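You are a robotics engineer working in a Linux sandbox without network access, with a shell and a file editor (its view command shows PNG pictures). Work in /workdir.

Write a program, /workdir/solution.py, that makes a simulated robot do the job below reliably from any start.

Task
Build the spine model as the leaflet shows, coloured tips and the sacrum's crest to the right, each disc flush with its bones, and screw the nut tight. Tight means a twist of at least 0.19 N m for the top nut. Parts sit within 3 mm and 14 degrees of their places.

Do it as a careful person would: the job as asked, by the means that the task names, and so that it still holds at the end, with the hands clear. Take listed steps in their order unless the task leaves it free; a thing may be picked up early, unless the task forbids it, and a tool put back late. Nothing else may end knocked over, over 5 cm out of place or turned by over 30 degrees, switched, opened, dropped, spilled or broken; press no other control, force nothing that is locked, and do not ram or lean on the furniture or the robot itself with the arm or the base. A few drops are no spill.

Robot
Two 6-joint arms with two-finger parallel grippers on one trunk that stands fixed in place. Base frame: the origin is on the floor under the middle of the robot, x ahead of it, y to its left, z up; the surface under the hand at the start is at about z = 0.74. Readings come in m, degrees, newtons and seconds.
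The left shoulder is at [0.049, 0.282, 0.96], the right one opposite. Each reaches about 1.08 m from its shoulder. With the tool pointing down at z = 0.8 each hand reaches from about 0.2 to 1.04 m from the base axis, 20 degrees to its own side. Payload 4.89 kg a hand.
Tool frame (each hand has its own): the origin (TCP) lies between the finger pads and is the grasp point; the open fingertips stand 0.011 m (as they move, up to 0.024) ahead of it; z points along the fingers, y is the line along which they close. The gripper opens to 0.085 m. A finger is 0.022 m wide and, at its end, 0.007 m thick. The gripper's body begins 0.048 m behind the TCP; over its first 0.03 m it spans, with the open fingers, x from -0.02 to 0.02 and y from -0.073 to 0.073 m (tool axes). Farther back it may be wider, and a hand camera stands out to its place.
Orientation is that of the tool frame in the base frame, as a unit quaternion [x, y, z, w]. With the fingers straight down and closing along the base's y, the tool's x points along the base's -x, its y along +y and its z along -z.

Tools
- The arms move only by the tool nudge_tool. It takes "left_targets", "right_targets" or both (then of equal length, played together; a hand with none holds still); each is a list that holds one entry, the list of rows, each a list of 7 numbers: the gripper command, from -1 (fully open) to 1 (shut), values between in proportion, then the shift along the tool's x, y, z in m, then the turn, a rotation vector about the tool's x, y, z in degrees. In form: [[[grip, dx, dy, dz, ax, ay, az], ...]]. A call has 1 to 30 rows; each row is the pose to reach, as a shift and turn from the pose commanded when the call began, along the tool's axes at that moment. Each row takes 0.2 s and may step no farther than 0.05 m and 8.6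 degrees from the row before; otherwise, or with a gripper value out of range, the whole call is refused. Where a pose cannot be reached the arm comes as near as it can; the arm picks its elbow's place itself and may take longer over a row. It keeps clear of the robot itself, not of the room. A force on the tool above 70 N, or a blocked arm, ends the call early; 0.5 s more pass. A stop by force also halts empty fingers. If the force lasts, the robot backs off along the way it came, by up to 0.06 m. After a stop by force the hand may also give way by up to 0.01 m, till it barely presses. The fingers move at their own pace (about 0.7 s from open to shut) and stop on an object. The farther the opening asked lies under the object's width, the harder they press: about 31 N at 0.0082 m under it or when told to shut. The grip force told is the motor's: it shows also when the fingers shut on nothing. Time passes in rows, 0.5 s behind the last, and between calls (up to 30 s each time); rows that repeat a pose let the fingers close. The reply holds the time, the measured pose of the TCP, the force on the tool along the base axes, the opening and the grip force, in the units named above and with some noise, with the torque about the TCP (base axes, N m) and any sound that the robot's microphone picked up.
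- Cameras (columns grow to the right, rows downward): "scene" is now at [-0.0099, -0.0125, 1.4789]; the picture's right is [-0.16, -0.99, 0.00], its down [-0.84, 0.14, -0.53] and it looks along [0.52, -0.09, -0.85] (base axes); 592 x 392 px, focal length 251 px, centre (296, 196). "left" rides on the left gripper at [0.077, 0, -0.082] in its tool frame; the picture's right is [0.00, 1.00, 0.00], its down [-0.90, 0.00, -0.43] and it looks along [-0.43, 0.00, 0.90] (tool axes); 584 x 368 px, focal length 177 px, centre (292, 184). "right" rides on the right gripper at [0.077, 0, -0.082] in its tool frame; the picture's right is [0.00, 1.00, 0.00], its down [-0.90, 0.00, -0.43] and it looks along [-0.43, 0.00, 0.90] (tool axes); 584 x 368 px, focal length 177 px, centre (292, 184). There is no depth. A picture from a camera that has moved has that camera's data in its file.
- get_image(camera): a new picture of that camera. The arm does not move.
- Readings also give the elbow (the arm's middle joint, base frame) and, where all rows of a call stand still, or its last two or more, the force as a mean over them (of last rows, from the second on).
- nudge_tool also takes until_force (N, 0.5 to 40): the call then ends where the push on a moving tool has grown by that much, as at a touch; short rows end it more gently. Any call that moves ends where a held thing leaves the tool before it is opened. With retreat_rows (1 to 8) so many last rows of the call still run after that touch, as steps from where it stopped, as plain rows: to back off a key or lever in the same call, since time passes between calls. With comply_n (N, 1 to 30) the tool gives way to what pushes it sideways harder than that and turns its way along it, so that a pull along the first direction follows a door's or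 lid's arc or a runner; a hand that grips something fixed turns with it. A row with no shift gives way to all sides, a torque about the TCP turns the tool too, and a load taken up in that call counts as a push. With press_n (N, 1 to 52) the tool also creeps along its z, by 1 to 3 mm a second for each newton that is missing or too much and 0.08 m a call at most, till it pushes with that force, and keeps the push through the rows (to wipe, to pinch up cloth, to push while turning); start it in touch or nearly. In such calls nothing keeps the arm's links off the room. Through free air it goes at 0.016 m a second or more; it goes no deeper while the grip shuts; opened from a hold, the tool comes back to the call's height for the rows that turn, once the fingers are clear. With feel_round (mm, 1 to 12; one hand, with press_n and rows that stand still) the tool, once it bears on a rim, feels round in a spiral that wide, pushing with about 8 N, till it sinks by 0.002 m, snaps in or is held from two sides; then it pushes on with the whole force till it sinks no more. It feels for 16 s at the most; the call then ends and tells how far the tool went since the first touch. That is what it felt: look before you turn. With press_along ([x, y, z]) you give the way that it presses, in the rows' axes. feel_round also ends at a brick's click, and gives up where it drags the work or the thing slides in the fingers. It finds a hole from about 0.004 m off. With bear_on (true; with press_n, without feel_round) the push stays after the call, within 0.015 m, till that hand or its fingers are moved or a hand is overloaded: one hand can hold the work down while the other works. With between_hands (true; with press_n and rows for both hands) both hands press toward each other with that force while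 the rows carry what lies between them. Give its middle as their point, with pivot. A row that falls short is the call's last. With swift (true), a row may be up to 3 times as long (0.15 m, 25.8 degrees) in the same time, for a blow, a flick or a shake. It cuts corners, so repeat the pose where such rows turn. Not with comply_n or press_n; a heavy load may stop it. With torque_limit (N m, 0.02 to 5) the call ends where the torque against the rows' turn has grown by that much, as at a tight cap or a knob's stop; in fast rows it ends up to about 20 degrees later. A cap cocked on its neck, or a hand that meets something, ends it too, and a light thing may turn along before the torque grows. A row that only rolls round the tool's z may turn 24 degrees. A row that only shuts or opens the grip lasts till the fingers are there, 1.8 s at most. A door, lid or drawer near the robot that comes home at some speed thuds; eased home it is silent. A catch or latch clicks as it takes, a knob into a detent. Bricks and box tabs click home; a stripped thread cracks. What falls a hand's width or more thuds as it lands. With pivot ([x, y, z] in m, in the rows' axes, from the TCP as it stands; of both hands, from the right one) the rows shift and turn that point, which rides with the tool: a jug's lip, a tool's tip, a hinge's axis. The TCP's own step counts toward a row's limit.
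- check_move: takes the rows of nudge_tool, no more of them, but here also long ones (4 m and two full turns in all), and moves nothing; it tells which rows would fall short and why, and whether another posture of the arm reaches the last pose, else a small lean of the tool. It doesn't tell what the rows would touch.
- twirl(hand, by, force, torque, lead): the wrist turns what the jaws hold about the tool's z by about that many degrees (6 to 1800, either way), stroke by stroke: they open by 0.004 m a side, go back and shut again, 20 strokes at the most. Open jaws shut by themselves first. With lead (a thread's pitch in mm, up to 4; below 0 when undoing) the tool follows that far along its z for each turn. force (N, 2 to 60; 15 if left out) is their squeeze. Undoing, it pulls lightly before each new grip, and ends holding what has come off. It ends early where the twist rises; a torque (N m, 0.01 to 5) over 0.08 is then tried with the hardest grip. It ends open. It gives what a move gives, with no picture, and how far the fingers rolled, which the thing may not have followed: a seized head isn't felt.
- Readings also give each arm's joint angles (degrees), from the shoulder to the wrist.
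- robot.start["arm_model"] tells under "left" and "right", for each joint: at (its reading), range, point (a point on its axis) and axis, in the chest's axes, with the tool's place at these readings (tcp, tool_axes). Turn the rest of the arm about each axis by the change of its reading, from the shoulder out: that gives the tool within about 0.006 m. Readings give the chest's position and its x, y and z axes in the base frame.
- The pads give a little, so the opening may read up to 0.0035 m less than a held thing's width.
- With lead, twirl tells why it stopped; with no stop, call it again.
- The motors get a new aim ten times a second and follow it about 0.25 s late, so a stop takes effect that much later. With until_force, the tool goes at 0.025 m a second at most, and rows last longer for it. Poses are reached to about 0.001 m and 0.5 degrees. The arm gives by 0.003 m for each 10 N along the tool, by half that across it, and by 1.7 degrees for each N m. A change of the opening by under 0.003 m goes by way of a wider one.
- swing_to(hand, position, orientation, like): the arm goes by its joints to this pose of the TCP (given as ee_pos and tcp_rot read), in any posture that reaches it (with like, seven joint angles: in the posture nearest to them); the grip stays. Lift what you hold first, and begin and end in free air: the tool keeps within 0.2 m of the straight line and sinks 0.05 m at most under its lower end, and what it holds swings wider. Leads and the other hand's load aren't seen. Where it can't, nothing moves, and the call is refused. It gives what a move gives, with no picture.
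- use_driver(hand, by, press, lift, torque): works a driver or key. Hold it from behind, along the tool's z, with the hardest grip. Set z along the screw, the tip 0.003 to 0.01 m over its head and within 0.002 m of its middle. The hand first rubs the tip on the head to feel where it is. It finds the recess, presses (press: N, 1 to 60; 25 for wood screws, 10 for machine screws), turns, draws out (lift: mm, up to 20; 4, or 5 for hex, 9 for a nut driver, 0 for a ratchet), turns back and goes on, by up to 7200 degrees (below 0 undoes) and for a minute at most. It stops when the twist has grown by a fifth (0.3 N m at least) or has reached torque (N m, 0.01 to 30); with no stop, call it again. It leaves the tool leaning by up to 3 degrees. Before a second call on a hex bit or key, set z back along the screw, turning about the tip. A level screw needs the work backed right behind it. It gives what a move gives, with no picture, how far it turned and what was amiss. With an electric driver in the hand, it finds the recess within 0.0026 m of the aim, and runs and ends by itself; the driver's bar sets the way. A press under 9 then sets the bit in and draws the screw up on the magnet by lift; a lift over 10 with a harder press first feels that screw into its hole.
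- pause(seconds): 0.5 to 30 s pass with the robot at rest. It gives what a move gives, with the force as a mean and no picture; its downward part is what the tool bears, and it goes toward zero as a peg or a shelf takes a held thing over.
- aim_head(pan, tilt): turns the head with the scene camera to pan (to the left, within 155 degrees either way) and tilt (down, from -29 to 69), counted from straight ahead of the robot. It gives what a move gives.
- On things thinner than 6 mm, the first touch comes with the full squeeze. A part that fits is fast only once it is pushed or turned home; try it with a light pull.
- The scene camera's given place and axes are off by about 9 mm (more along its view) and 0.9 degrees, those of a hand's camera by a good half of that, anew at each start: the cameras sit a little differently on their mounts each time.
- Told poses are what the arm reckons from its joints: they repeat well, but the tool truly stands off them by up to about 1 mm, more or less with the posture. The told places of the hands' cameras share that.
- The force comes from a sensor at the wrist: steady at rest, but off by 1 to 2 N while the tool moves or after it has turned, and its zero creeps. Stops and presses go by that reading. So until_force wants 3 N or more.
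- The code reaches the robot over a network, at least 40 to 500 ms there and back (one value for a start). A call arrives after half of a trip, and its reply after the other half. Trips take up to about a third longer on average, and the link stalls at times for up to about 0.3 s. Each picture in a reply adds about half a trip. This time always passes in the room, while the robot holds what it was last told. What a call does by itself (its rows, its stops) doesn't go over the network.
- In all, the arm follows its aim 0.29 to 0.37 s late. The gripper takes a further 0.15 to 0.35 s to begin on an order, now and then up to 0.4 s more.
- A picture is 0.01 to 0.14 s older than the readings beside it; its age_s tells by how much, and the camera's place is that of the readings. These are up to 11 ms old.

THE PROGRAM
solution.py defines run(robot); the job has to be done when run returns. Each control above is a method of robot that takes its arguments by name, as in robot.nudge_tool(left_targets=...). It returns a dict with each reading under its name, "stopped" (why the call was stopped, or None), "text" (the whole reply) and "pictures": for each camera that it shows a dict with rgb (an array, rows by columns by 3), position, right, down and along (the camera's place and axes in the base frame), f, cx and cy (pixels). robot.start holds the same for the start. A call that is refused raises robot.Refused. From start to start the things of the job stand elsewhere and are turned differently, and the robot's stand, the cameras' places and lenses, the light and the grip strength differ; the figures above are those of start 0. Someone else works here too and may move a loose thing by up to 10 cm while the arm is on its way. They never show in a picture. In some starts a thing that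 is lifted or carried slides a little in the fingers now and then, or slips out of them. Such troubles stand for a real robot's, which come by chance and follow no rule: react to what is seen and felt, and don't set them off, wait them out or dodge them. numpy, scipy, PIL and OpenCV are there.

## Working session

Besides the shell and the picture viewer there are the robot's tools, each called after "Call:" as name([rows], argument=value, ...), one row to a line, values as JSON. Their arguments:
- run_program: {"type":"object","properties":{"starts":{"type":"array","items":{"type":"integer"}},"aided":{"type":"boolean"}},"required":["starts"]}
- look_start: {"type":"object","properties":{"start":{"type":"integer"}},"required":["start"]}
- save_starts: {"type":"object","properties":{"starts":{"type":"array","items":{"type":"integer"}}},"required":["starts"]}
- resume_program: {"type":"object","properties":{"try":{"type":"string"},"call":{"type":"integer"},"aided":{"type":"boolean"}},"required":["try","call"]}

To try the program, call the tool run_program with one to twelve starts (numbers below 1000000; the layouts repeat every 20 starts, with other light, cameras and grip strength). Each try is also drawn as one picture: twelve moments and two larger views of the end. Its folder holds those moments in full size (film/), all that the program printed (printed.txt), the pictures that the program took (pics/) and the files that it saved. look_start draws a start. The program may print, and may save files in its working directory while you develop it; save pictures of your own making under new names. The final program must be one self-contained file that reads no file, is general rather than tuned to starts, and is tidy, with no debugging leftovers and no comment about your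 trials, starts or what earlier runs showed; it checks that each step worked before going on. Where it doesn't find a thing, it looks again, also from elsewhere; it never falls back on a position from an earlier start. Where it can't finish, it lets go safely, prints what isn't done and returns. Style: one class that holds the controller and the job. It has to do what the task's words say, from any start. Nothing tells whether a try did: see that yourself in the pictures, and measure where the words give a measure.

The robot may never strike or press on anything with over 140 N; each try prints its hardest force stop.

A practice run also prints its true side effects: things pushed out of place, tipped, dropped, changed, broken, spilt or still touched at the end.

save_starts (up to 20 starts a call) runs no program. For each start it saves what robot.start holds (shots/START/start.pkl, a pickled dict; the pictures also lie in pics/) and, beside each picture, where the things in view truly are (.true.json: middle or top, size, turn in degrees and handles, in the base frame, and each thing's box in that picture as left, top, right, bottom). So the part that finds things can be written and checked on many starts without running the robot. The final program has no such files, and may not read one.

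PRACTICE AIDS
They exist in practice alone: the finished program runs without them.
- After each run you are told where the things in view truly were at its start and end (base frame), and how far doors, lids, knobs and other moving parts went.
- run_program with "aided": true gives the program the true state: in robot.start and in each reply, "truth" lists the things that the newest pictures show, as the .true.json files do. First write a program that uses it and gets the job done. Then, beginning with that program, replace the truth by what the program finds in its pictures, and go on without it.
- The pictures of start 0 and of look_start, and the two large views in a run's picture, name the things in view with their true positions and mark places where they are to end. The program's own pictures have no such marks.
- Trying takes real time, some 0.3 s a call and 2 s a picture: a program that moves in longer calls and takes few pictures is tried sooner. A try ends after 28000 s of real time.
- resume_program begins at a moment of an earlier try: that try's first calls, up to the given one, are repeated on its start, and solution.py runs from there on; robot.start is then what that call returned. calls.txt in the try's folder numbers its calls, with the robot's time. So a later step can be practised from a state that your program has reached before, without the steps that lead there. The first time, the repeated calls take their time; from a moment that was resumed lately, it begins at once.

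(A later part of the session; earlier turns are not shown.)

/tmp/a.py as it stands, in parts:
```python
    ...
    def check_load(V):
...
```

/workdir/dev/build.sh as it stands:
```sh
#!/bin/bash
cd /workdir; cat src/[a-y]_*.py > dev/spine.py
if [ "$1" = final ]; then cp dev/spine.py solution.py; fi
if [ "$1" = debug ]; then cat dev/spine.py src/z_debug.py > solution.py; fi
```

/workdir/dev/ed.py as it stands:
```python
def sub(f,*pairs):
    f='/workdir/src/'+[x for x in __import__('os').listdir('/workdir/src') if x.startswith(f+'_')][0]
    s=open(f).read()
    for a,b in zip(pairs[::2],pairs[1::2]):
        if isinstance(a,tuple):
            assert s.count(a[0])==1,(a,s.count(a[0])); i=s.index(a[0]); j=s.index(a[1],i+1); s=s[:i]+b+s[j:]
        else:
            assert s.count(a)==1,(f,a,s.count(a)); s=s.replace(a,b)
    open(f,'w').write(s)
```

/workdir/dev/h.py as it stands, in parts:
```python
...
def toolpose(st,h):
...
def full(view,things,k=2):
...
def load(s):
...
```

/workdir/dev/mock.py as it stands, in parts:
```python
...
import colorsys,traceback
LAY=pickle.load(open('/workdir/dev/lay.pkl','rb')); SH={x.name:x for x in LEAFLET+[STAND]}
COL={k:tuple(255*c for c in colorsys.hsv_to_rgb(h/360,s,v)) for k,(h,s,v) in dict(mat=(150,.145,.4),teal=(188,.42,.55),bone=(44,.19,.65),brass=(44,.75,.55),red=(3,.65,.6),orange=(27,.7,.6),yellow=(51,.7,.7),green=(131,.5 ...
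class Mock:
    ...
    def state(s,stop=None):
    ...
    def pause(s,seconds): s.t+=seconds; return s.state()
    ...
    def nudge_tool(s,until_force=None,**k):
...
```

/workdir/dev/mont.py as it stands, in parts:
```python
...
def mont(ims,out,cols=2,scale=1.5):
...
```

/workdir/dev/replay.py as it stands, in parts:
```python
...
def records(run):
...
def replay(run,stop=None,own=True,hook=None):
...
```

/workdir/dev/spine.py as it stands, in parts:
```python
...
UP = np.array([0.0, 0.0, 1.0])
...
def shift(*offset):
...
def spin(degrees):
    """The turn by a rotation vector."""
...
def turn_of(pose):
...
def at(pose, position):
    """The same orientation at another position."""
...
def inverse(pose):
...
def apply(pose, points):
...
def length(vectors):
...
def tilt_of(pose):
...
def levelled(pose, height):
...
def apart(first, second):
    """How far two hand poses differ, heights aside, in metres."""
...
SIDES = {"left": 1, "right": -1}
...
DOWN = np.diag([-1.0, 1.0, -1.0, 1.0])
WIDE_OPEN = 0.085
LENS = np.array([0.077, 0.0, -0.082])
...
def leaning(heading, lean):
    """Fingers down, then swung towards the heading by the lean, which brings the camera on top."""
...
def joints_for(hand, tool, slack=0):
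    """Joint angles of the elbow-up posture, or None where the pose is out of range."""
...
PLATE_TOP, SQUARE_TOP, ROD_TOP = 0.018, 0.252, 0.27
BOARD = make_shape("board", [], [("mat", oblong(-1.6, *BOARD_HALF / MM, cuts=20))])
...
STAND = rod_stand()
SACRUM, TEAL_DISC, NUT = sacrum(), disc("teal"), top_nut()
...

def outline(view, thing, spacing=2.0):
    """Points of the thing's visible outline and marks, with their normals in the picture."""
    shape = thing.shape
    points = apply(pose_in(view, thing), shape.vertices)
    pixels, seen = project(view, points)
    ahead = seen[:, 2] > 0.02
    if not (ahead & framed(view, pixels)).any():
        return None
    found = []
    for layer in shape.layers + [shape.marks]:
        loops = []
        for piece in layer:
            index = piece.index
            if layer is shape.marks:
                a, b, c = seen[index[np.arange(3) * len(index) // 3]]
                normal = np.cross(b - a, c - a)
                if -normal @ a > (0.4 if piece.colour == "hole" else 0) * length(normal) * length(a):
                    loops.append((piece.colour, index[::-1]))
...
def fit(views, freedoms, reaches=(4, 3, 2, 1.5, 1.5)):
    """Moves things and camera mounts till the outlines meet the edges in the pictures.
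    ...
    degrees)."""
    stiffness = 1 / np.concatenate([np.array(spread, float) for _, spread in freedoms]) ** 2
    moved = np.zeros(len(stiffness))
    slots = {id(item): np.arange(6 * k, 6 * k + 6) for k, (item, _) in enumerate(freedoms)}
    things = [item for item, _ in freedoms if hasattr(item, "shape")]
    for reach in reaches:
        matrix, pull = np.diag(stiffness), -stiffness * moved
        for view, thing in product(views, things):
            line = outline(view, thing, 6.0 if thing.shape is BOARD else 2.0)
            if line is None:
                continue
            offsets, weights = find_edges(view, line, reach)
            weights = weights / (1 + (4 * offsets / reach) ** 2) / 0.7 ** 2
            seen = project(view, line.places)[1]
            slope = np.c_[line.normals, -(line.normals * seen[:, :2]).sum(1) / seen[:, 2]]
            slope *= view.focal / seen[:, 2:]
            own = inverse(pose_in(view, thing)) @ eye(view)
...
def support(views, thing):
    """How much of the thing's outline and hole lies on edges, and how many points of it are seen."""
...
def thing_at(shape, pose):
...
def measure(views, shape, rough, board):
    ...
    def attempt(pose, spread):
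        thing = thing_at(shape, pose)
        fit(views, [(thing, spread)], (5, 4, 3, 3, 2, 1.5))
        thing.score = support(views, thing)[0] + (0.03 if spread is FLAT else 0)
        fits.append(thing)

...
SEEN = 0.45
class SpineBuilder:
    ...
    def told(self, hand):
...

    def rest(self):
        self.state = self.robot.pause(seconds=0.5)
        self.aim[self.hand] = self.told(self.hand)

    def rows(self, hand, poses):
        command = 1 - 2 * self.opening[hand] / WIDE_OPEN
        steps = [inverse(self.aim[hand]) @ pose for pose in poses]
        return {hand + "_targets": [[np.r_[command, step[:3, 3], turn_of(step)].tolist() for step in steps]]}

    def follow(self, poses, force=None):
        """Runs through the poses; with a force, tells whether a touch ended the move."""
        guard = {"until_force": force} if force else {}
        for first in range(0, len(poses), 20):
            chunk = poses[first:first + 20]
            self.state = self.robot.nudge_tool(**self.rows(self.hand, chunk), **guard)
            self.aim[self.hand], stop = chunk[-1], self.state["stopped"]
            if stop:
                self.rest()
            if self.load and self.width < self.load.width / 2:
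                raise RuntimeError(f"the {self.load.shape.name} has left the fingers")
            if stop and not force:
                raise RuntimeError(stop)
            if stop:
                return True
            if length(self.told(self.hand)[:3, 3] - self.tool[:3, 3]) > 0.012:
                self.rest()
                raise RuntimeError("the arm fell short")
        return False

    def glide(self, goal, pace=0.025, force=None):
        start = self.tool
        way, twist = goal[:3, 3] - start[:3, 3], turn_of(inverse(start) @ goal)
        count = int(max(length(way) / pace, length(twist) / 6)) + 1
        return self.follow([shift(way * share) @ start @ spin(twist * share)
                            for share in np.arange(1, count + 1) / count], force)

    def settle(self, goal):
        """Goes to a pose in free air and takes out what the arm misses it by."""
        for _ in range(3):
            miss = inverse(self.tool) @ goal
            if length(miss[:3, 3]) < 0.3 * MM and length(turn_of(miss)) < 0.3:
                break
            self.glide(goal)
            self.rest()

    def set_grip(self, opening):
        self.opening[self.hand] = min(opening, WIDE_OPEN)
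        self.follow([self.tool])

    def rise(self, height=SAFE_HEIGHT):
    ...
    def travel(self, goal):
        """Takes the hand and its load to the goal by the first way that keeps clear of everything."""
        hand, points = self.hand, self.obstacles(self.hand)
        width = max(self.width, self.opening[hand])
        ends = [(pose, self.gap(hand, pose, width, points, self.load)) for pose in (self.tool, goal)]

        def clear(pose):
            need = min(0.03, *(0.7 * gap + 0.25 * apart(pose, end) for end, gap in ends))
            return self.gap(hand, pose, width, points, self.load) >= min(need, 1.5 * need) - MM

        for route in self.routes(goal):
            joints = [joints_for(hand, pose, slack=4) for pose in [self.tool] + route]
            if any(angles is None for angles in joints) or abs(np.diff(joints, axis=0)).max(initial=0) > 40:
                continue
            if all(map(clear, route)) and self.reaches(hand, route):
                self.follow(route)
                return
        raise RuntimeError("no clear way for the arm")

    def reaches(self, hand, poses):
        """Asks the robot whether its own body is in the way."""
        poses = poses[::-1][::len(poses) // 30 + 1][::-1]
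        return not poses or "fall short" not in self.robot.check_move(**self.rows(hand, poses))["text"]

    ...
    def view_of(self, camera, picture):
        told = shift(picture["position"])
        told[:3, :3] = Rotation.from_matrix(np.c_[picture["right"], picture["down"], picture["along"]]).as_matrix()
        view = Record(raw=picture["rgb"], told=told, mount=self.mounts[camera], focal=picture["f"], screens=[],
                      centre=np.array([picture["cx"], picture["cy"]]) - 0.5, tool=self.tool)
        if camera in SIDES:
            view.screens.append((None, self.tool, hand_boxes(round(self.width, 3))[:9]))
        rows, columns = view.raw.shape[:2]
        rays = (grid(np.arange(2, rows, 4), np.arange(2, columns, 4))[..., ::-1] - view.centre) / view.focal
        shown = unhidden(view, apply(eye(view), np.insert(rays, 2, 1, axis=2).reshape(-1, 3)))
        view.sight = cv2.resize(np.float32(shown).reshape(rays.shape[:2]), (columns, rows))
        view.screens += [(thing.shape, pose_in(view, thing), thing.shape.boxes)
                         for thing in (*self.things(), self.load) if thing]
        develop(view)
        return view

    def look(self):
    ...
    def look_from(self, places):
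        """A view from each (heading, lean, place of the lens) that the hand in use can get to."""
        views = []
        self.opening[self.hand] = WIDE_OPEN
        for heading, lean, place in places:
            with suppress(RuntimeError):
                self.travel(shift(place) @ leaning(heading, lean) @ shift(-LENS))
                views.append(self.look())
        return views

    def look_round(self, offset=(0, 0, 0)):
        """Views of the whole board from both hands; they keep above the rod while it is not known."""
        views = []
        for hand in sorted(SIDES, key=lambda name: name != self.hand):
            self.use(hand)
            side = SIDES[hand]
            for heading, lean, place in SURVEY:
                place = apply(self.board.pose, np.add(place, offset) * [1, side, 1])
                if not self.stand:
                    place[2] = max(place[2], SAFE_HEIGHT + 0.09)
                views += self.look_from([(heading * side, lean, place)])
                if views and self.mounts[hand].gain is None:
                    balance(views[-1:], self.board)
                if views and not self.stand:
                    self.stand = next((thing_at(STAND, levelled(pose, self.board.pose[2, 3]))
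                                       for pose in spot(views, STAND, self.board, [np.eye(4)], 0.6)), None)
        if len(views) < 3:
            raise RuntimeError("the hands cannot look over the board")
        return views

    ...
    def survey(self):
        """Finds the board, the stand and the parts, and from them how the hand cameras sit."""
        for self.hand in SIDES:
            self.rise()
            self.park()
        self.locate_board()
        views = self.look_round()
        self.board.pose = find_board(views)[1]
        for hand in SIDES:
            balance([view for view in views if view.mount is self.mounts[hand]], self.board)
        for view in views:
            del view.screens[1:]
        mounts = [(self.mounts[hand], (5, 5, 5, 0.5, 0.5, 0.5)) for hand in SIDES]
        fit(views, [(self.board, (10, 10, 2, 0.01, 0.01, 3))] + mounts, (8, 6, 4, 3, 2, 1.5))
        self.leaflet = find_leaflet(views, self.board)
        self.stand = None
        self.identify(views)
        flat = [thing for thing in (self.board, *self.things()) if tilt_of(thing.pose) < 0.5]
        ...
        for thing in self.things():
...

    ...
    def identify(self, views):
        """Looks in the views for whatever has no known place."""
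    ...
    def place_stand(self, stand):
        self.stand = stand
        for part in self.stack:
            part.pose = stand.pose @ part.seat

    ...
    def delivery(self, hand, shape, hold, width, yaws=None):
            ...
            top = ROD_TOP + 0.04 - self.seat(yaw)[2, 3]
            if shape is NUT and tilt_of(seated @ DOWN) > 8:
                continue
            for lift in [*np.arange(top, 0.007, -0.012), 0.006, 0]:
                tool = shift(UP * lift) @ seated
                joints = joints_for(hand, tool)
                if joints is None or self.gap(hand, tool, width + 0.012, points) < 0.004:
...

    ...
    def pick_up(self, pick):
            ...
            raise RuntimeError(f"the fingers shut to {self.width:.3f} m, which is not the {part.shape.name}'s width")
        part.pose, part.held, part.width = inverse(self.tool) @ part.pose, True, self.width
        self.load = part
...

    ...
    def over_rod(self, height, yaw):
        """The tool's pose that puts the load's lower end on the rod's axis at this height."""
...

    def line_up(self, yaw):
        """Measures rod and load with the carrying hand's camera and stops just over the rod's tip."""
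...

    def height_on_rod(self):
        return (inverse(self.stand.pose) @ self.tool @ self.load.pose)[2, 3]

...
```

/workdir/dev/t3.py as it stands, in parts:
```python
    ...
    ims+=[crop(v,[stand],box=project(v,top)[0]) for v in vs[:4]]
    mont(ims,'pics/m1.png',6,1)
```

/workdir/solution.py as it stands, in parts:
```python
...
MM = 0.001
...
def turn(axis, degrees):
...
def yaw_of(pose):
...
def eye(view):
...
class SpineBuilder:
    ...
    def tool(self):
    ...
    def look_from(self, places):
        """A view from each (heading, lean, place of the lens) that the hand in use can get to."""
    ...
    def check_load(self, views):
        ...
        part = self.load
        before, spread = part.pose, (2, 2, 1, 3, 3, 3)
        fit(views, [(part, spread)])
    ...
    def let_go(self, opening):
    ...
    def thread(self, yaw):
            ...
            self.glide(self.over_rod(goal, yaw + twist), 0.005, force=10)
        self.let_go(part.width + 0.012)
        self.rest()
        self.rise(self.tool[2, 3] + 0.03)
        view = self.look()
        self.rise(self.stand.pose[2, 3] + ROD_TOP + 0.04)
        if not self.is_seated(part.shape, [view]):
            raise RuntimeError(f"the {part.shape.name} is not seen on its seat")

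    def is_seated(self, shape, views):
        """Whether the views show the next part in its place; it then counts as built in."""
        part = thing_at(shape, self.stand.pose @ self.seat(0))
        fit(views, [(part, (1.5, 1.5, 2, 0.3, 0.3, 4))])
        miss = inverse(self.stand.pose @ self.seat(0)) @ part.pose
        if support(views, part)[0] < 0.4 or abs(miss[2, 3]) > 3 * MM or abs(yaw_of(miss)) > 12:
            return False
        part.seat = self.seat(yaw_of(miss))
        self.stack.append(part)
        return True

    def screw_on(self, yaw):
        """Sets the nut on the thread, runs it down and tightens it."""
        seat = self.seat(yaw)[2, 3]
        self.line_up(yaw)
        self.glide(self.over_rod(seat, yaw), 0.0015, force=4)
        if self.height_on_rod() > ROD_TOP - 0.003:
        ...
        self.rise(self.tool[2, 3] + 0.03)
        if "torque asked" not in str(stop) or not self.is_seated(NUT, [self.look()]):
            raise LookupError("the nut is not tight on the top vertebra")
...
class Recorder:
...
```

View /workdir/start0/pics/000_scene.png

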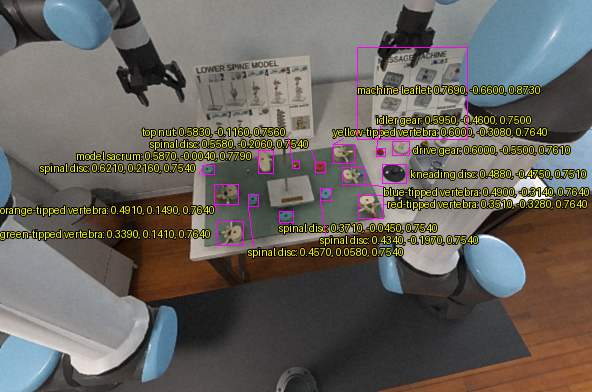

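```bash
cd /workdir && cat dev/mont.py; cat > /tmp/b.py <<'E'
import sys; sys.path.insert(0,'/workdir/dev')
from replay import *
m,b,S=replay('009_start9',260)
for i,v in S.items(): print(i,v.hand[0],v.who[-2:],v.load and v.load.shape.name,end='; ')
pickle.dump({i:(v.raw,v.who) for i,v in S.items()},open('/tmp/S.pkl','wb'))
L=[v for i,v in S.items() if 'line_up' in v.who][:6]
mont([full(v,[v.stand],1) for v in L],'pics/m1.png',3,1)
E
OMP_NUM_THREADS=1 python /tmp/b.py
```

```text
import sys,pickle,numpy as np,cv2
def mont(ims,out,cols=2,scale=1.5):
    ims=[cv2.resize(i,None,fx=scale,fy=scale,interpolation=cv2.INTER_CUBIC) if scale!=1 else i for i in ims]
    h=max(i.shape[0] for i in ims); w=max(i.shape[1] for i in ims)
    rows=-(-len(ims)//cols); W=np.zeros((rows*h,cols*w,3),np.uint8)
    for k,i in enumerate(ims): W[k//cols*h:k//cols*h+i.shape[0],k%cols*w:k%cols*w+i.shape[1]]=i
    cv2.imwrite(out,W[...,::-1])
Trying again: the teal disc is not seen on its seat.
6 s ['survey', 'locate_board'] None; 10 r ['look_round', 'look_from'] None; 14 r ['look_round', 'look_from'] None; 18 r ['look_round', 'look_from'] None; 22 r ['look_round', 'look_from'] None; 26 r ['look_round', 'look_from'] None; 30 r ['look_round', 'look_from'] None; 36 l ['look_round', 'look_from'] None; 40 l ['look_round', 'look_from'] None; 44 l ['look_round', 'look_from'] None; 48 l ['look_round', 'look_from'] None; 52 l ['look_round', 'look_from'] None; 56 l ['look_round', 'look_from'] None; 60 l ['look_round', 'look_from'] None; 64 l ['look_round', 'look_from'] None; 68 l ['look_round', 'look_from'] None; 72 l ['look_round', 'look_from'] None; 76 l ['look_round', 'look_from'] None; 80 l ['look_round', 'look_from'] None; 86 r ['look_round', 'look_from'] None; 90 r ['look_round', 'look_from'] None; 94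 r ['look_round', 'look_from'] None; 98 r ['look_round', 'look_from'] None; 102 r ['look_round', 'look_from'] None; 106 r ['look_round', 'look_from'] None; 113 l ['pick_up'] None; 117 l ['pick_up'] None; 124 l [] sacrum; 129 l ['thread', 'line_up'] sacrum; 133 l ['thread', 'line_up'] sacrum; 146 l ['thread', 'line_up'] sacrum; 150 l ['thread', 'line_up'] sacrum; 163 l ['thread', 'line_up'] sacrum; 167 l ['thread', 'line_up'] sacrum; 188 l ['thread'] None; 193 l ['pick_up'] None; 197 l ['pick_up'] None; 204 l [] teal disc; 208 l ['thread', 'line_up'] teal disc; 212 l ['thread', 'line_up'] teal disc; 225 l ['thread', 'line_up'] teal disc; 229 l ['thread', 'line_up'] teal disc; 240 l ['thread', 'line_up'] teal disc; 244 l ['thread', 'line_up'] teal disc; 258 l ['thread'] None; 
```

View /workdir/pics/m1.png

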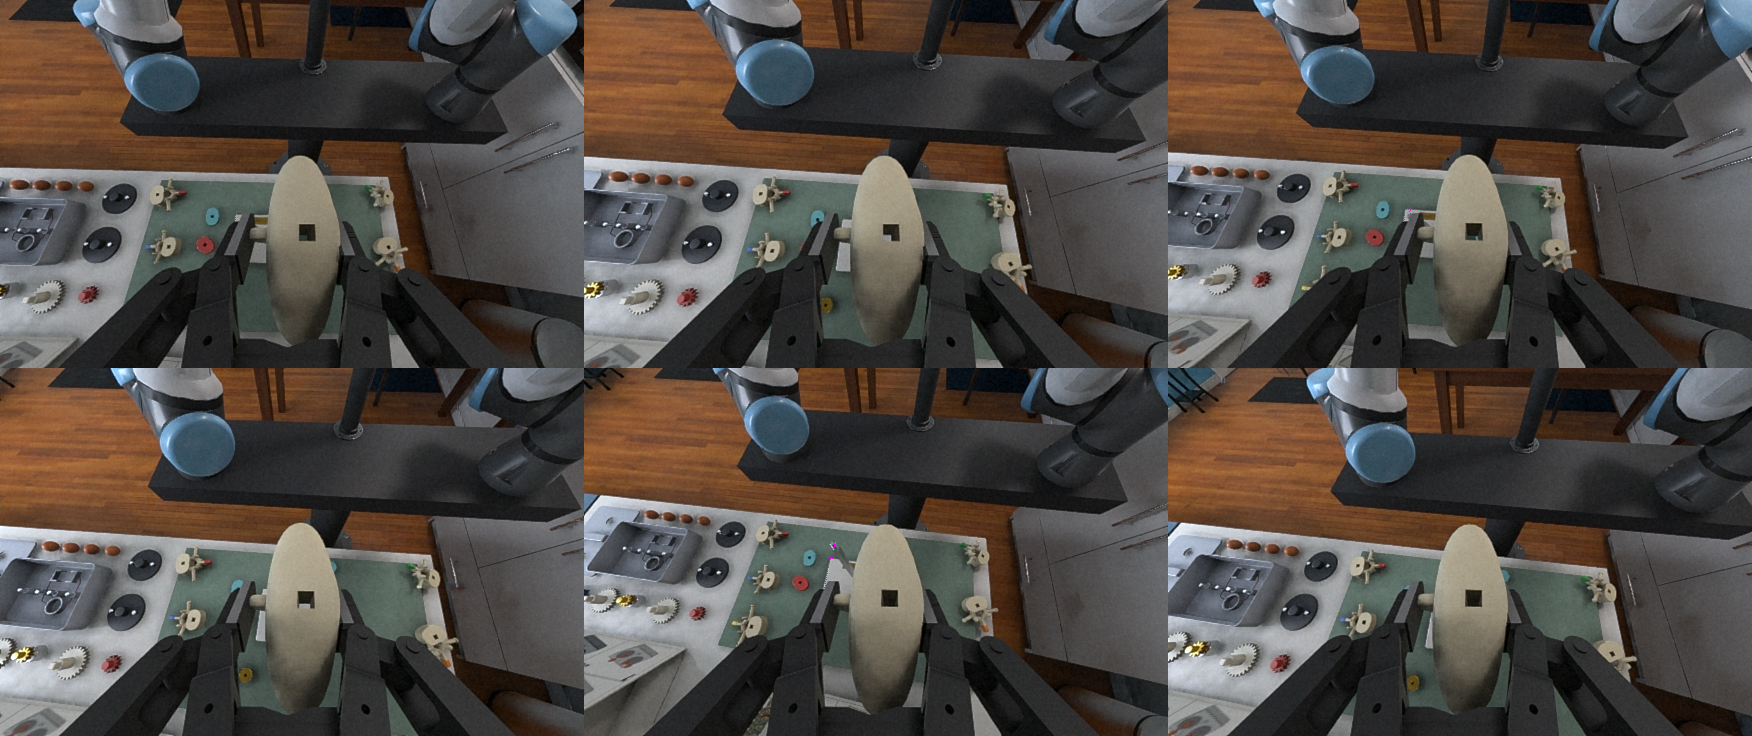

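```bash
cd /workdir && cat > /tmp/c.py <<'E'
import sys; sys.path.insert(0,'/workdir/dev')
from replay import *
R=records('009_start9')
cmd=None
for i,(n,kw,o,who) in enumerate(R[:260]):
    if i==0: cmd=toolpose(o,'left')
    if n=='nudge_tool' and 'left_targets' in kw:
        r=kw['left_targets'][0][-1]; new=cmd@at(spin(r[4:]),r[1:4]); d=new[:3,3]-cmd[:3,3]; cmd=new
    else: d=np.zeros(3)
    if 't' in o:
        T=toolpose(o,'left')
        if 108<i<145 or 205<i<222 or i%15==0: print(i,n[:5],who[-4:-2],'step',d*1000,'told-cmd',(T[:3,3]-cmd[:3,3])*1000,turn_of(T@inverse(cmd)),o['left_ft_force'],(o['stopped'] or '')[:20])
E
python /tmp/c.py; python - <<'E'
import sys; sys.path.insert(0,'/workdir/dev')
from replay import *
R=records('009_start9'); print(R[134][2]['text']); print(R[141][2]['text'])
E
```

```text
0 start ['run'] step [0. 0. 0.] told-cmd [0. 0. 0.] [ 0. -0.  0.] [0.0, 0.0, 0.0] 
75 pause ['look', 'rest'] step [0. 0. 0.] told-cmd [ 0.061 -0.091  0.013] [0.116 0.092 0.012] [0.7, 2.6, 3.6] 
105 pause ['look', 'rest'] step [0. 0. 0.] told-cmd [ 0.47   0.265 -0.067] [ 0.087 -0.194  0.091] [0.5, 0.3, -0.8] 
110 nudge ['travel', 'follow'] step [ 176.004 -454.987  -95.475] told-cmd [ 0.166 -0.448 -0.192] [ 0.159 -0.068 -0.127] [-0.8, -2.3, -3.5] 
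111 nudge ['travel', 'follow'] step [  51.936 -134.258  -28.173] told-cmd [ 0.23  -0.189 -0.319] [0.149 0.037 0.148] [-0.4, -1.5, -3.6] 
112 pause ['look', 'rest'] step [0. 0. 0.] told-cmd [ 0.23  -0.189 -0.119] [0.149 0.037 0.148] [-0.2, -1.7, -3.6] 
115 nudge ['travel', 'follow'] step [   0.272   -0.397 -129.899] told-cmd [-0.041 -0.392 -0.12 ] [ 0.106 -0.208 -0.079] [0.0, -1.9, -2.9] 
116 pause ['look', 'rest'] step [0. 0. 0.] told-cmd [-0.041 -0.392  0.08 ] [ 0.106 -0.208 -0.079] [-0.4, -2.4, -2.7] 
118 nudge ['glide', 'follow'] step [ -0.105   0.891 -25.078] told-cmd [ 0.064 -0.183  0.159] [ 0.027  0.057 -0.063] [-0.3, -2.1, -3.0] 
119 nudge ['glide', 'follow'] step [ -0.163  -0.084 -45.   ] told-cmd [ 0.128  0.001 -0.442] [ 0.027  0.057 -0.063] [-0.2, 0.1, 0.5] 
120 nudge ['set_grip', 'follow'] step [ 0. -0. -0.] told-cmd [ 0.128  0.101 -0.242] [-0.019  0.053  0.041] [-0.3, 0.2, 0.5] 
121 nudge ['glide', 'follow'] step [ 0.054  0.028 15.   ] told-cmd [ 0.073  0.173 -0.442] [0.085 0.063 0.087] [-0.2, 0.6, -1.3] 
122 nudge ['glide', 'follow'] step [ 0.2    0.103 55.   ] told-cmd [ 0.374 -0.03  -0.141] [0.085 0.063 0.087] [-0.4, -0.2, -1.6] 
123 pause ['look', 'rest'] step [0. 0. 0.] told-cmd [ 0.374 -0.13  -0.041] [0.085 0.063 0.087] [-0.4, -0.1, -1.3] 
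126 nudge ['travel', 'follow'] step [-89.971 -56.48  185.859] told-cmd [ 0.344 -0.25  -0.   ] [-0.085 -0.044  0.072] [-0.1, 2.9, 0.8] 
127 nudge ['travel', 'follow'] step [-24.669 -15.486  50.961] told-cmd [ 0.114  0.337 -0.361] [ 0.161 -0.051 -0.152] [0.4, 4.8, 2.9] 
128 pause ['look', 'rest'] step [0. 0. 0.] told-cmd [ 0.214  0.237 -0.561] [ 0.161 -0.051 -0.152] [0.6, 4.6, 2.6] 
130 nudge ['glide', 'follow'] step [-23.965 -59.28  -10.183] told-cmd [-0.021  0.017  0.022] [ 0.164 -0.095 -0.08 ] [0.0, 4.5, 3.5] 
131 nudge ['glide', 'follow'] step [ -0.015  -0.05  -17.   ] told-cmd [ 0.194 -0.033 -0.378] [ 0.164 -0.095 -0.08 ] [0.6, 4.7, 3.3] 
132 pause ['look', 'rest'] step [0. 0. 0.] told-cmd [ 0.194 -0.033 -0.478] [ 0.164 -0.095 -0.08 ] [0.5, 5.0, 3.1] 
134 nudge ['glide', 'follow'] step [-0.43   0.426 -3.211] told-cmd [-0.376 -0.358 -0.467] [ 0.111  0.03  -0.082] [1.0, 4.4, 3.4] 
135 pause ['settle', 'rest'] step [0. 0. 0.] told-cmd [-0.376 -0.358 -0.567] [ 0.111  0.03  -0.082] [0.6, 4.5, 3.3] 
136 nudge ['glide', 'follow'] step [0.575 0.336 0.089] told-cmd [ 0.149  0.205 -0.157] [ 0.058  0.155 -0.085] [0.9, 3.6, 3.4] 
137 pause ['settle', 'rest'] step [0. 0. 0.] told-cmd [ 0.149  0.105 -0.257] [ 0.058  0.155 -0.085] [0.9, 3.8, 3.5] 
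138 nudge ['glide', 'follow'] step [-0.523 -0.466 -0.311] told-cmd [ 0.472 -0.429 -0.345] [ 0.005  0.281 -0.087] [0.8, 4.3, 2.8] 
139 pause ['settle', 'rest'] step [0. 0. 0.] told-cmd [ 0.472 -0.429 -0.245] [ 0.009  0.175 -0.086] [0.8, 4.1, 2.7] 
140 nudge ['glide', 'follow'] step [ -0.219   0.524 -35.011] told-cmd [ 0.59  -0.453 26.866] [-0.027 -0.211 -0.093] [-0.2, 0.2, -1.0] stopped in row 6 (le
141 pause ['follow', 'rest'] step [0. 0. 0.] told-cmd [ 0.49  -0.753 26.866] [-0.027 -0.211 -0.093] [-0.4, 0.9, -0.9] 
142 nudge ['glide', 'follow'] step [ 0.015  0.322 37.89 ] told-cmd [ 0.775  0.025 26.276] [-0.125 -0.086 -0.2  ] [0.0, 1.1, -1.2] 
144 nudge ['travel', 'follow'] step [25.809 61.914  0.633] told-cmd [ 0.266 -0.689 26.943] [-0.08  -0.086 -0.095] [-0.8, 0.2, -0.5] 
165 nudge ['glide', 'follow'] step [ -0.058   0.048 -17.   ] told-cmd [-0.122 -0.405 38.363] [ 0.062 -0.059 -0.075] [0.3, 0.2, -1.3] 
180 nudge ['glide', 'follow'] step [  0.513   0.452 -99.497] told-cmd [ -1.976  -1.829 325.753] [-0.591 -0.048  0.174] [-0.3, 2.3, -3.4] stopped in row 3 (le
195 nudge ['travel', 'follow'] step [  -0.869    1.308 -129.97 ] told-cmd [ -2.718  -3.551 418.537] [-0.64   0.086  0.372] [-0.5, 0.0, 1.3] 
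206 nudge ['travel', 'follow'] step [ 27.959 -59.111 235.498] told-cmd [ -2.168  -1.985 418.319] [-0.266  0.298  0.344] [-0.8, 0.8, -2.1] 
207 pause ['look', 'rest'] step [0. 0. 0.] told-cmd [ -2.068  -1.985 418.319] [-0.268  0.193  0.343] [-0.8, 0.5, -1.9] 
209 nudge ['glide', 'follow'] step [-32.627 -58.978 -10.573] told-cmd [ -1.941  -2.707 419.092] [-0.529  0.186  0.279] [-1.0, -0.5, -1.7] 
210 nudge ['glide', 'follow'] step [  0.055   0.074 -17.   ] told-cmd [ -1.995  -2.581 419.492] [-0.529  0.186  0.279] [-0.3, -0.6, -1.0] 
211 pause ['look', 'rest'] step [0. 0. 0.] told-cmd [ -1.895  -2.681 419.392] [-0.529  0.186  0.279] [-0.6, -0.1, -1.3] 
213 nudge ['glide', 'follow'] step [ 0.072  0.693 -2.731] told-cmd [ -1.667  -2.474 419.023] [-0.214  0.173  0.19 ] [-1.4, 0.1, -0.7] 
214 pause ['settle', 'rest'] step [0. 0. 0.] told-cmd [ -1.767  -2.374 419.023] [-0.214  0.173  0.19 ] [-1.1, 0.2, -1.2] 
215 nudge ['glide', 'follow'] step [-0.142 -0.333  0.36 ] told-cmd [ -1.625  -2.04  418.563] [-0.467  0.279  0.226] [-0.4, 0.1, -1.4] 
216 pause ['settle', 'rest'] step [0. 0. 0.] told-cmd [ -1.625  -2.04  418.663] [-0.47   0.174  0.227] [-0.5, -0.2, -1.6] 
217 nudge ['glide', 'follow'] step [-0.143 -0.335  0.359] told-cmd [ -1.783  -2.906 419.304] [-0.215  0.165  0.288] [-0.7, -0.1, -2.3] 
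218 pause ['settle', 'rest'] step [0. 0. 0.] told-cmd [ -1.683  -2.906 419.304] [-0.156  0.162  0.137] [-0.8, 0.0, -1.9] 
219 nudge ['glide', 'follow'] step [  0.157   0.953 -35.635] told-cmd [ -1.939  -2.559 446.939] [0.158 0.149 0.048] [0.4, 2.1, -0.5] stopped in row 5 (le
220 pause ['follow', 'rest'] step [0. 0. 0.] told-cmd [ -2.239  -2.859 447.239] [0.1   0.152 0.199] [0.1, 0.7, 0.3] 
221 nudge ['glide', 'follow'] step [ 0.366 -0.06  37.063] told-cmd [ -2.205  -3.299 446.576] [-0.052  0.151  0.19 ] [-0.3, -0.3, 0.1] 
255 pause ['thread', 'rest'] step [0. 0. 0.] told-cmd [ -2.05   -3.866 459.312] [-0.214  0.058  0.233] [0.4, 0.9, -0.1] 
t: 179.0
left_ee_pos: [0.4671, -0.1198, 1.0706]
left_tcp_rot: [-0.033, 0.921, -0.008, -0.388]
left_ft_force: [1.0, 4.4, 3.4]
left_moment: [-0.52, -0.25, 0.47]
left_grip_width: 0.05
left_finger_force: 20.8
left_joint angles: [32.6, 46.5, 0.0, 36.0, 42.8, 65.2, 27.7]
left_elbow: [0.316, 0.248, 1.2518]
right_ee_pos: [0.3812, -0.6003, 1.1206]
right_tcp_rot: [0.0, 1.0, 0.0, 0.0]
right_ft_force: [-0.2, 0.3, 0.6]
right_moment: [-0.08, -0.04, -0.01]
right_grip_width: 0.0853
right_finger_force: 0.0
right_joint angles: [-50.6, -20.5, 0.0, 109.8, 89.3, 90.0, -50.6]
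right_elbow: [-0.0289, -0.3009, 1.3579]
left joints allow a turn about the tool's z of: [200.0, -140.0]
chest position: [-0.0, 0.0001, 0.9599]
chest axes: [[1.0, 0.0, 0.0], [0.0, 1.0, 0.0], [0.0, 0.0, 1.0]]
head pan, tilt: [-4.7, 56.6]
t: 187.1
left_ee_pos: [0.4678, -0.1198, 1.0627]
left_tcp_rot: [-0.033, 0.923, -0.008, -0.384]
left_ft_force: [-0.4, 0.9, -0.9]
left_mean force: [-0.38, 0.59, -0.74]
left_moment: [-0.1, -0.09, 0.07]
left_grip_width: 0.0489
left_finger_force: 18.1
left_joint angles: [32.6, 46.1, 0.0, 37.8, 44.7, 65.4, 27.8]
left_elbow: [0.314, 0.249, 1.255]
right_ee_pos: [0.3812, -0.6002, 1.1206]
right_tcp_rot: [0.0, 1.0, 0.0, 0.0]
right_ft_force: [-1.0, 0.4, 0.3]
right_mean force: [-0.85, 0.44, 0.04]
right_moment: [-0.08, -0.14, 0.0]
right_grip_width: 0.0853
right_finger_force: 0.1
right_joint angles: [-50.6, -20.5, 0.0, 109.8, 89.3, 90.0, -50.6]
right_elbow: [-0.0289, -0.3009, 1.3579]
chest position: [-0.0, 0.0001, 0.9599]
chest axes: [[1.0, 0.0, 0.0], [0.0, 1.0, 0.0], [0.0, 0.0, 1.0]]
head pan, tilt: [-4.7, 56.6]
```

```bash
cd /workdir/dev && cat > /tmp/e.py <<'E'
import sys; sys.path.insert(0,'/workdir/dev')
from ed import sub
sub('c','def outline(view, thing, spacing=2.0):\n    """Points of the thing\'s visible outline and marks, with their normals in the picture."""\n    shape = thing.shape\n',
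 'def outline(view, thing, coarse=False):\n    """Points of the thing\'s visible outline and marks, with their normals in the picture.\n\n    A coarse outline keeps to the first layer."""\n    shape, spacing = thing.shape, 6.0 if thing.shape is BOARD else 2.0\n',
 'for layer in shape.layers + [shape.marks]:','for layer in shape.layers[:1 if coarse else None] + [shape.marks]:',
 'outline(view, thing, 6.0 if thing.shape is BOARD else 2.0)','outline(view, thing, coarse=reach > 4)')
sub('d','fit(views, [(thing, spread)], (5, 4, 3, 3, 2, 1.5))','fit(views, [(thing, spread)], (8, 8, 6, 5, 5, 2, 1.5) if shape is STAND else (5, 4, 3, 3, 2, 1.5))')
sub('e',('    def rest(self):','    def glide('),'''    def rest(self):
        """Lets the arm come to a stand, and takes out part of what it is off its aim."""
        self.state = self.robot.pause(seconds=0.5)
        self.aim[self.hand] = shift(0.2 * (self.told(self.hand) - self.tool)[:3, 3]) @ self.tool

    def rows(self, poses):
        rows, before = [], np.zeros(3)
        for pose in poses:
            step = inverse(self.tool) @ pose
            twist = turn_of(step)
            if length(twist - before) > 180:
                twist *= 1 - 360 / length(twist)
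            rows.append(np.r_[1 - 2 * self.opening[self.hand] / WIDE_OPEN, step[:3, 3], twist].tolist())
            before = twist
        return {self.hand + "_targets": [rows]}

    def follow(self, poses, force=None):
        """Runs through the poses; with a force, tells whether a touch ended the move."""
        guard, count = ({"until_force": force}, 30) if force else ({}, 20)
        for first in range(0, len(poses), count):
            chunk = poses[first:first + count]
            self.state = self.robot.nudge_tool(**self.rows(chunk), **guard)
            stop = self.state["stopped"]
            short = length((self.told(self.hand) - chunk[-1])[:3, 3]) > 0.012
            self.aim[self.hand] = self.told(self.hand) if stop or short else chunk[-1]
            if self.load and self.width < self.load.width / 2:
                raise RuntimeError(f"the {self.load.shape.name} has left the fingers")
            if stop and force:
                return True
            if stop or short:
                raise RuntimeError(stop or "the arm fell short")
        return False

''',
('    def settle(','    def set_grip('),'',
'self.reaches(hand, route)','self.reaches(route)','def reaches(self, hand, poses)','def reaches(self, poses)','self.rows(hand, poses))["text"]','self.rows(poses))["text"]',
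'- 0.5, tool=self.tool)','- 0.5, tool=self.told(self.hand))',
'view.screens.append((None, self.tool,','view.screens.append((None, view.tool,',
'''        views = []
        for hand in sorted(SIDES''','''        views, stand = [], self.stand
        if not stand:
            self.rise()
        for hand in sorted(SIDES''',
'''        if len(views) < 3:''','''        self.stand = stand
        if len(views) < 3:''',
'''        self.stand = None
        self.identify(views)''','''        self.identify(views)''',
'inverse(self.tool) @ part.pose, True','inverse(self.told(self.hand)) @ part.pose, True',
('    def line_up(','    def height_on_rod('),'''    def lookouts(self, hand, above):
        """Poses turned like this one from which the camera sees the rod to either side of the load."""
        lens, across = apply(above, LENS), above[:3, 1]
        ahead = np.cross(UP, across) * np.sign(above[2, 0] - 0.2)
        to_tip = apply(self.stand.pose, UP * ROD_TOP) - lens
        for side in (-1, 1):
            poses = [shift(to_tip + to_tip[2] * (0.62 * side * across + share * ahead - UP)) @ above
                     for share in (0.5, 0.3)]
            yield from [pose for pose in poses if joints_for(hand, pose) is not None][:1]

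    def line_up(self, yaw):
        """Measures rod and load with the carrying hand's camera and stops just over the rod's tip."""
        views = []
        for pose in sorted(self.lookouts(self.hand, self.over_rod(ROD_TOP + 0.025, yaw)), key=lambda pose: apart(pose, self.tool)):
            if views:
                self.glide(pose)
            else:
                self.travel(pose)
            views.append(self.look())
        stand = thing_at(STAND, self.stand.pose)
        fit(views, [(stand, (3, 3, 0.1, 0.1, 0.1, 0.5))], (6, 4, 3, 2, 1.5, 1.5))
        if support(views, stand)[0] < SEEN:
            self.rise()
            self.stand = None
            raise RuntimeError("the stand is not where it was")
        self.place_stand(thing_at(STAND, levelled(stand.pose @ shift(UP * SQUARE_TOP), self.stand.pose[2, 3])))
        self.check_load(views)
        self.glide(self.over_rod(ROD_TOP + 0.025, yaw))
        self.glide(self.over_rod(ROD_TOP + 0.006, yaw))
        self.check_load([self.look()])

''',
'''            if shape is NUT and tilt_of(seated @ DOWN) > 8:
                continue
''','''            if shape is NUT and tilt_of(seated @ DOWN) > 8:
                continue
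            if len(list(self.lookouts(hand, shift(UP * top) @ seated))) < 2:
                continue
''')
E
python /tmp/e.py && ./build.sh && python - <<'E'
from h import *
for lean in (48,25,0,-25):
    T=leaning(0,lean); print(lean,apply(T,LENS),T[:3,0],T[:3,1],np.cross(UP,T[:3,1]))
E
```

```text
48 [-0.009  0.     0.112] [ 0.669 -0.     0.743] [-0. -1.  0.] [ 1. -0.  0.]
25 [ 0.035 -0.     0.107] [ 0.906 -0.     0.423] [-0. -1.  0.] [ 1. -0.  0.]
0 [ 0.077 -0.     0.082] [ 1. -0.  0.] [-0. -1.  0.] [ 1. -0.  0.]
-25 [ 0.104 -0.     0.042] [ 0.906 -0.    -0.423] [-0. -1.  0.] [ 1. -0.  0.]
```

```bash
cd /workdir/dev && cat > /tmp/e.py <<'E'
import sys; sys.path.insert(0,'/workdir/dev')
from ed import sub
sub('e','sorted(self.lookouts(self.hand, self.over_rod(ROD_TOP + 0.025, yaw))','sorted(self.lookouts(self.hand, self.over_rod(ROD_TOP + 0.018, yaw))',
'self.glide(self.over_rod(ROD_TOP + 0.025, yaw))','self.glide(self.over_rod(ROD_TOP + 0.018, yaw))',
'before, spread = part.pose, (2, 2, 1, 3, 3, 3)','before, spread = part.pose, (2, 2, 1, 0.3, 0.3, 3)',
('        self.let_go(part.width + 0.012)','    def screw_on('),'''        self.let_go(part.width + 0.012)
        self.rest()
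        if not self.is_seated(part.shape):
            raise RuntimeError(f"the {part.shape.name} is not seen on its seat")

    def is_seated(self, shape):
        """Draws the hand back and looks whether the next part is in its place; it then counts as built in."""
        seat = self.stand.pose @ self.seat(0)
        heading = np.degrees(np.arctan2(self.tool[0, 1], -self.tool[1, 1]))
        self.rise(max(self.tool[2, 3] + 0.04, seat[2, 3] + shape.height + 0.04))
        views = []
        for angle in heading + np.array([0, 40, -40]):
            lens = apply(at(turn("z", angle), seat[:3, 3]), np.array([-0.11, 0, shape.height + 0.15]))
            views += self.look_from([(angle, 40, lens)])
            part = thing_at(shape, seat)
            fit(views, [(part, (0.5, 0.5, 2, 0.1, 0.1, 4))])
            miss = inverse(seat) @ part.pose
            if support(views, part)[0] > SEEN and abs(miss[2, 3]) < 3 * MM and abs(yaw_of(miss)) < 12:
                part.seat = self.seat(yaw_of(miss))
                self.stack.append(part)
                return True
        return False

''','self.is_seated(NUT, [self.look()])','self.is_seated(NUT)','''        self.rise(self.tool[2, 3] + 0.03)
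        if "torque''','''        if "torque''')
E
python /tmp/e.py; cat > /tmp/x.py <<'E'

class X(SpineBuilder):
    def line_up(s,yaw):
        T0=s.load.pose; super().line_up(yaw); d=inverse(T0)@s.load.pose
        print(' stand',(s.stand.pose[:2,3]*1000).round(1),'%.1f'%yaw_of(s.stand.pose),'load',(d[:3,3]*1000).round(1),turn_of(d).round(1),s.width)
    def poke(s,yaw,x,y,t):
        o=shift(x*MM,y*MM,0); s.glide(o@s.over_rod(ROD_TOP+.004,yaw+t),.005)
        hit=s.glide(o@s.over_rod(SQUARE_TOP-.0075,yaw+t),.001,force=4); h=s.height_on_rod()*1000
        s.glide(o@s.over_rod(ROD_TOP+.004,yaw+t),.005)
        print('%g:%s'%(x+y+t,'%.0f'%h if hit else 'ok'),end=' '); return hit and h>264
    def thread(s,yaw):
        print(s.load.shape.name,s.hand,'lean %.0f'%tilt_of(s.over_rod(0,yaw)@DOWN))
        for k,vals in enumerate([(0.8,1.6,2.4,3.2),(.8,1.6,2.4,3.2),(3,6,10)]):
            s.line_up(yaw)
            if k==0: s.poke(yaw,0,0,0)
            for sg in(1,-1):
                for v in vals:
                    if s.poke(yaw,*(np.eye(3)[k]*v*sg)): break
            print()
        super().thread(yaw)
        if len(s.stack)==3: raise LookupError('end')
def run(robot):
    try: X(Recorder(robot)).run()
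    except Exception: print(traceback.format_exc()[-900:])
E
./build.sh debug; cat /tmp/x.py >> ../solution.py; OMP_NUM_THREADS=1 timeout 500 python mock.py 0
```

```text
--- 0
Not done, as no hand can get at the teal disc. Still to fit: teal disc, blue vertebra, top nut.
(put) Lsac:49/-1 Ltea:48/-1 (put) Rred:48/-1 Rred:48/-1 (put) Rora:49/-1 Rtea:48/5 Ryel:25/-1 Rtea:48/-1 Rgre:48/-1 | sim 617 cpu 40 pics 91 calls 318
```

```bash
cd /workdir/dev && (OMP_NUM_THREADS=1 nohup python mock.py $(seq 1 19) > /tmp/mock1.log 2>&1 &)
```

```text
(no output)
```

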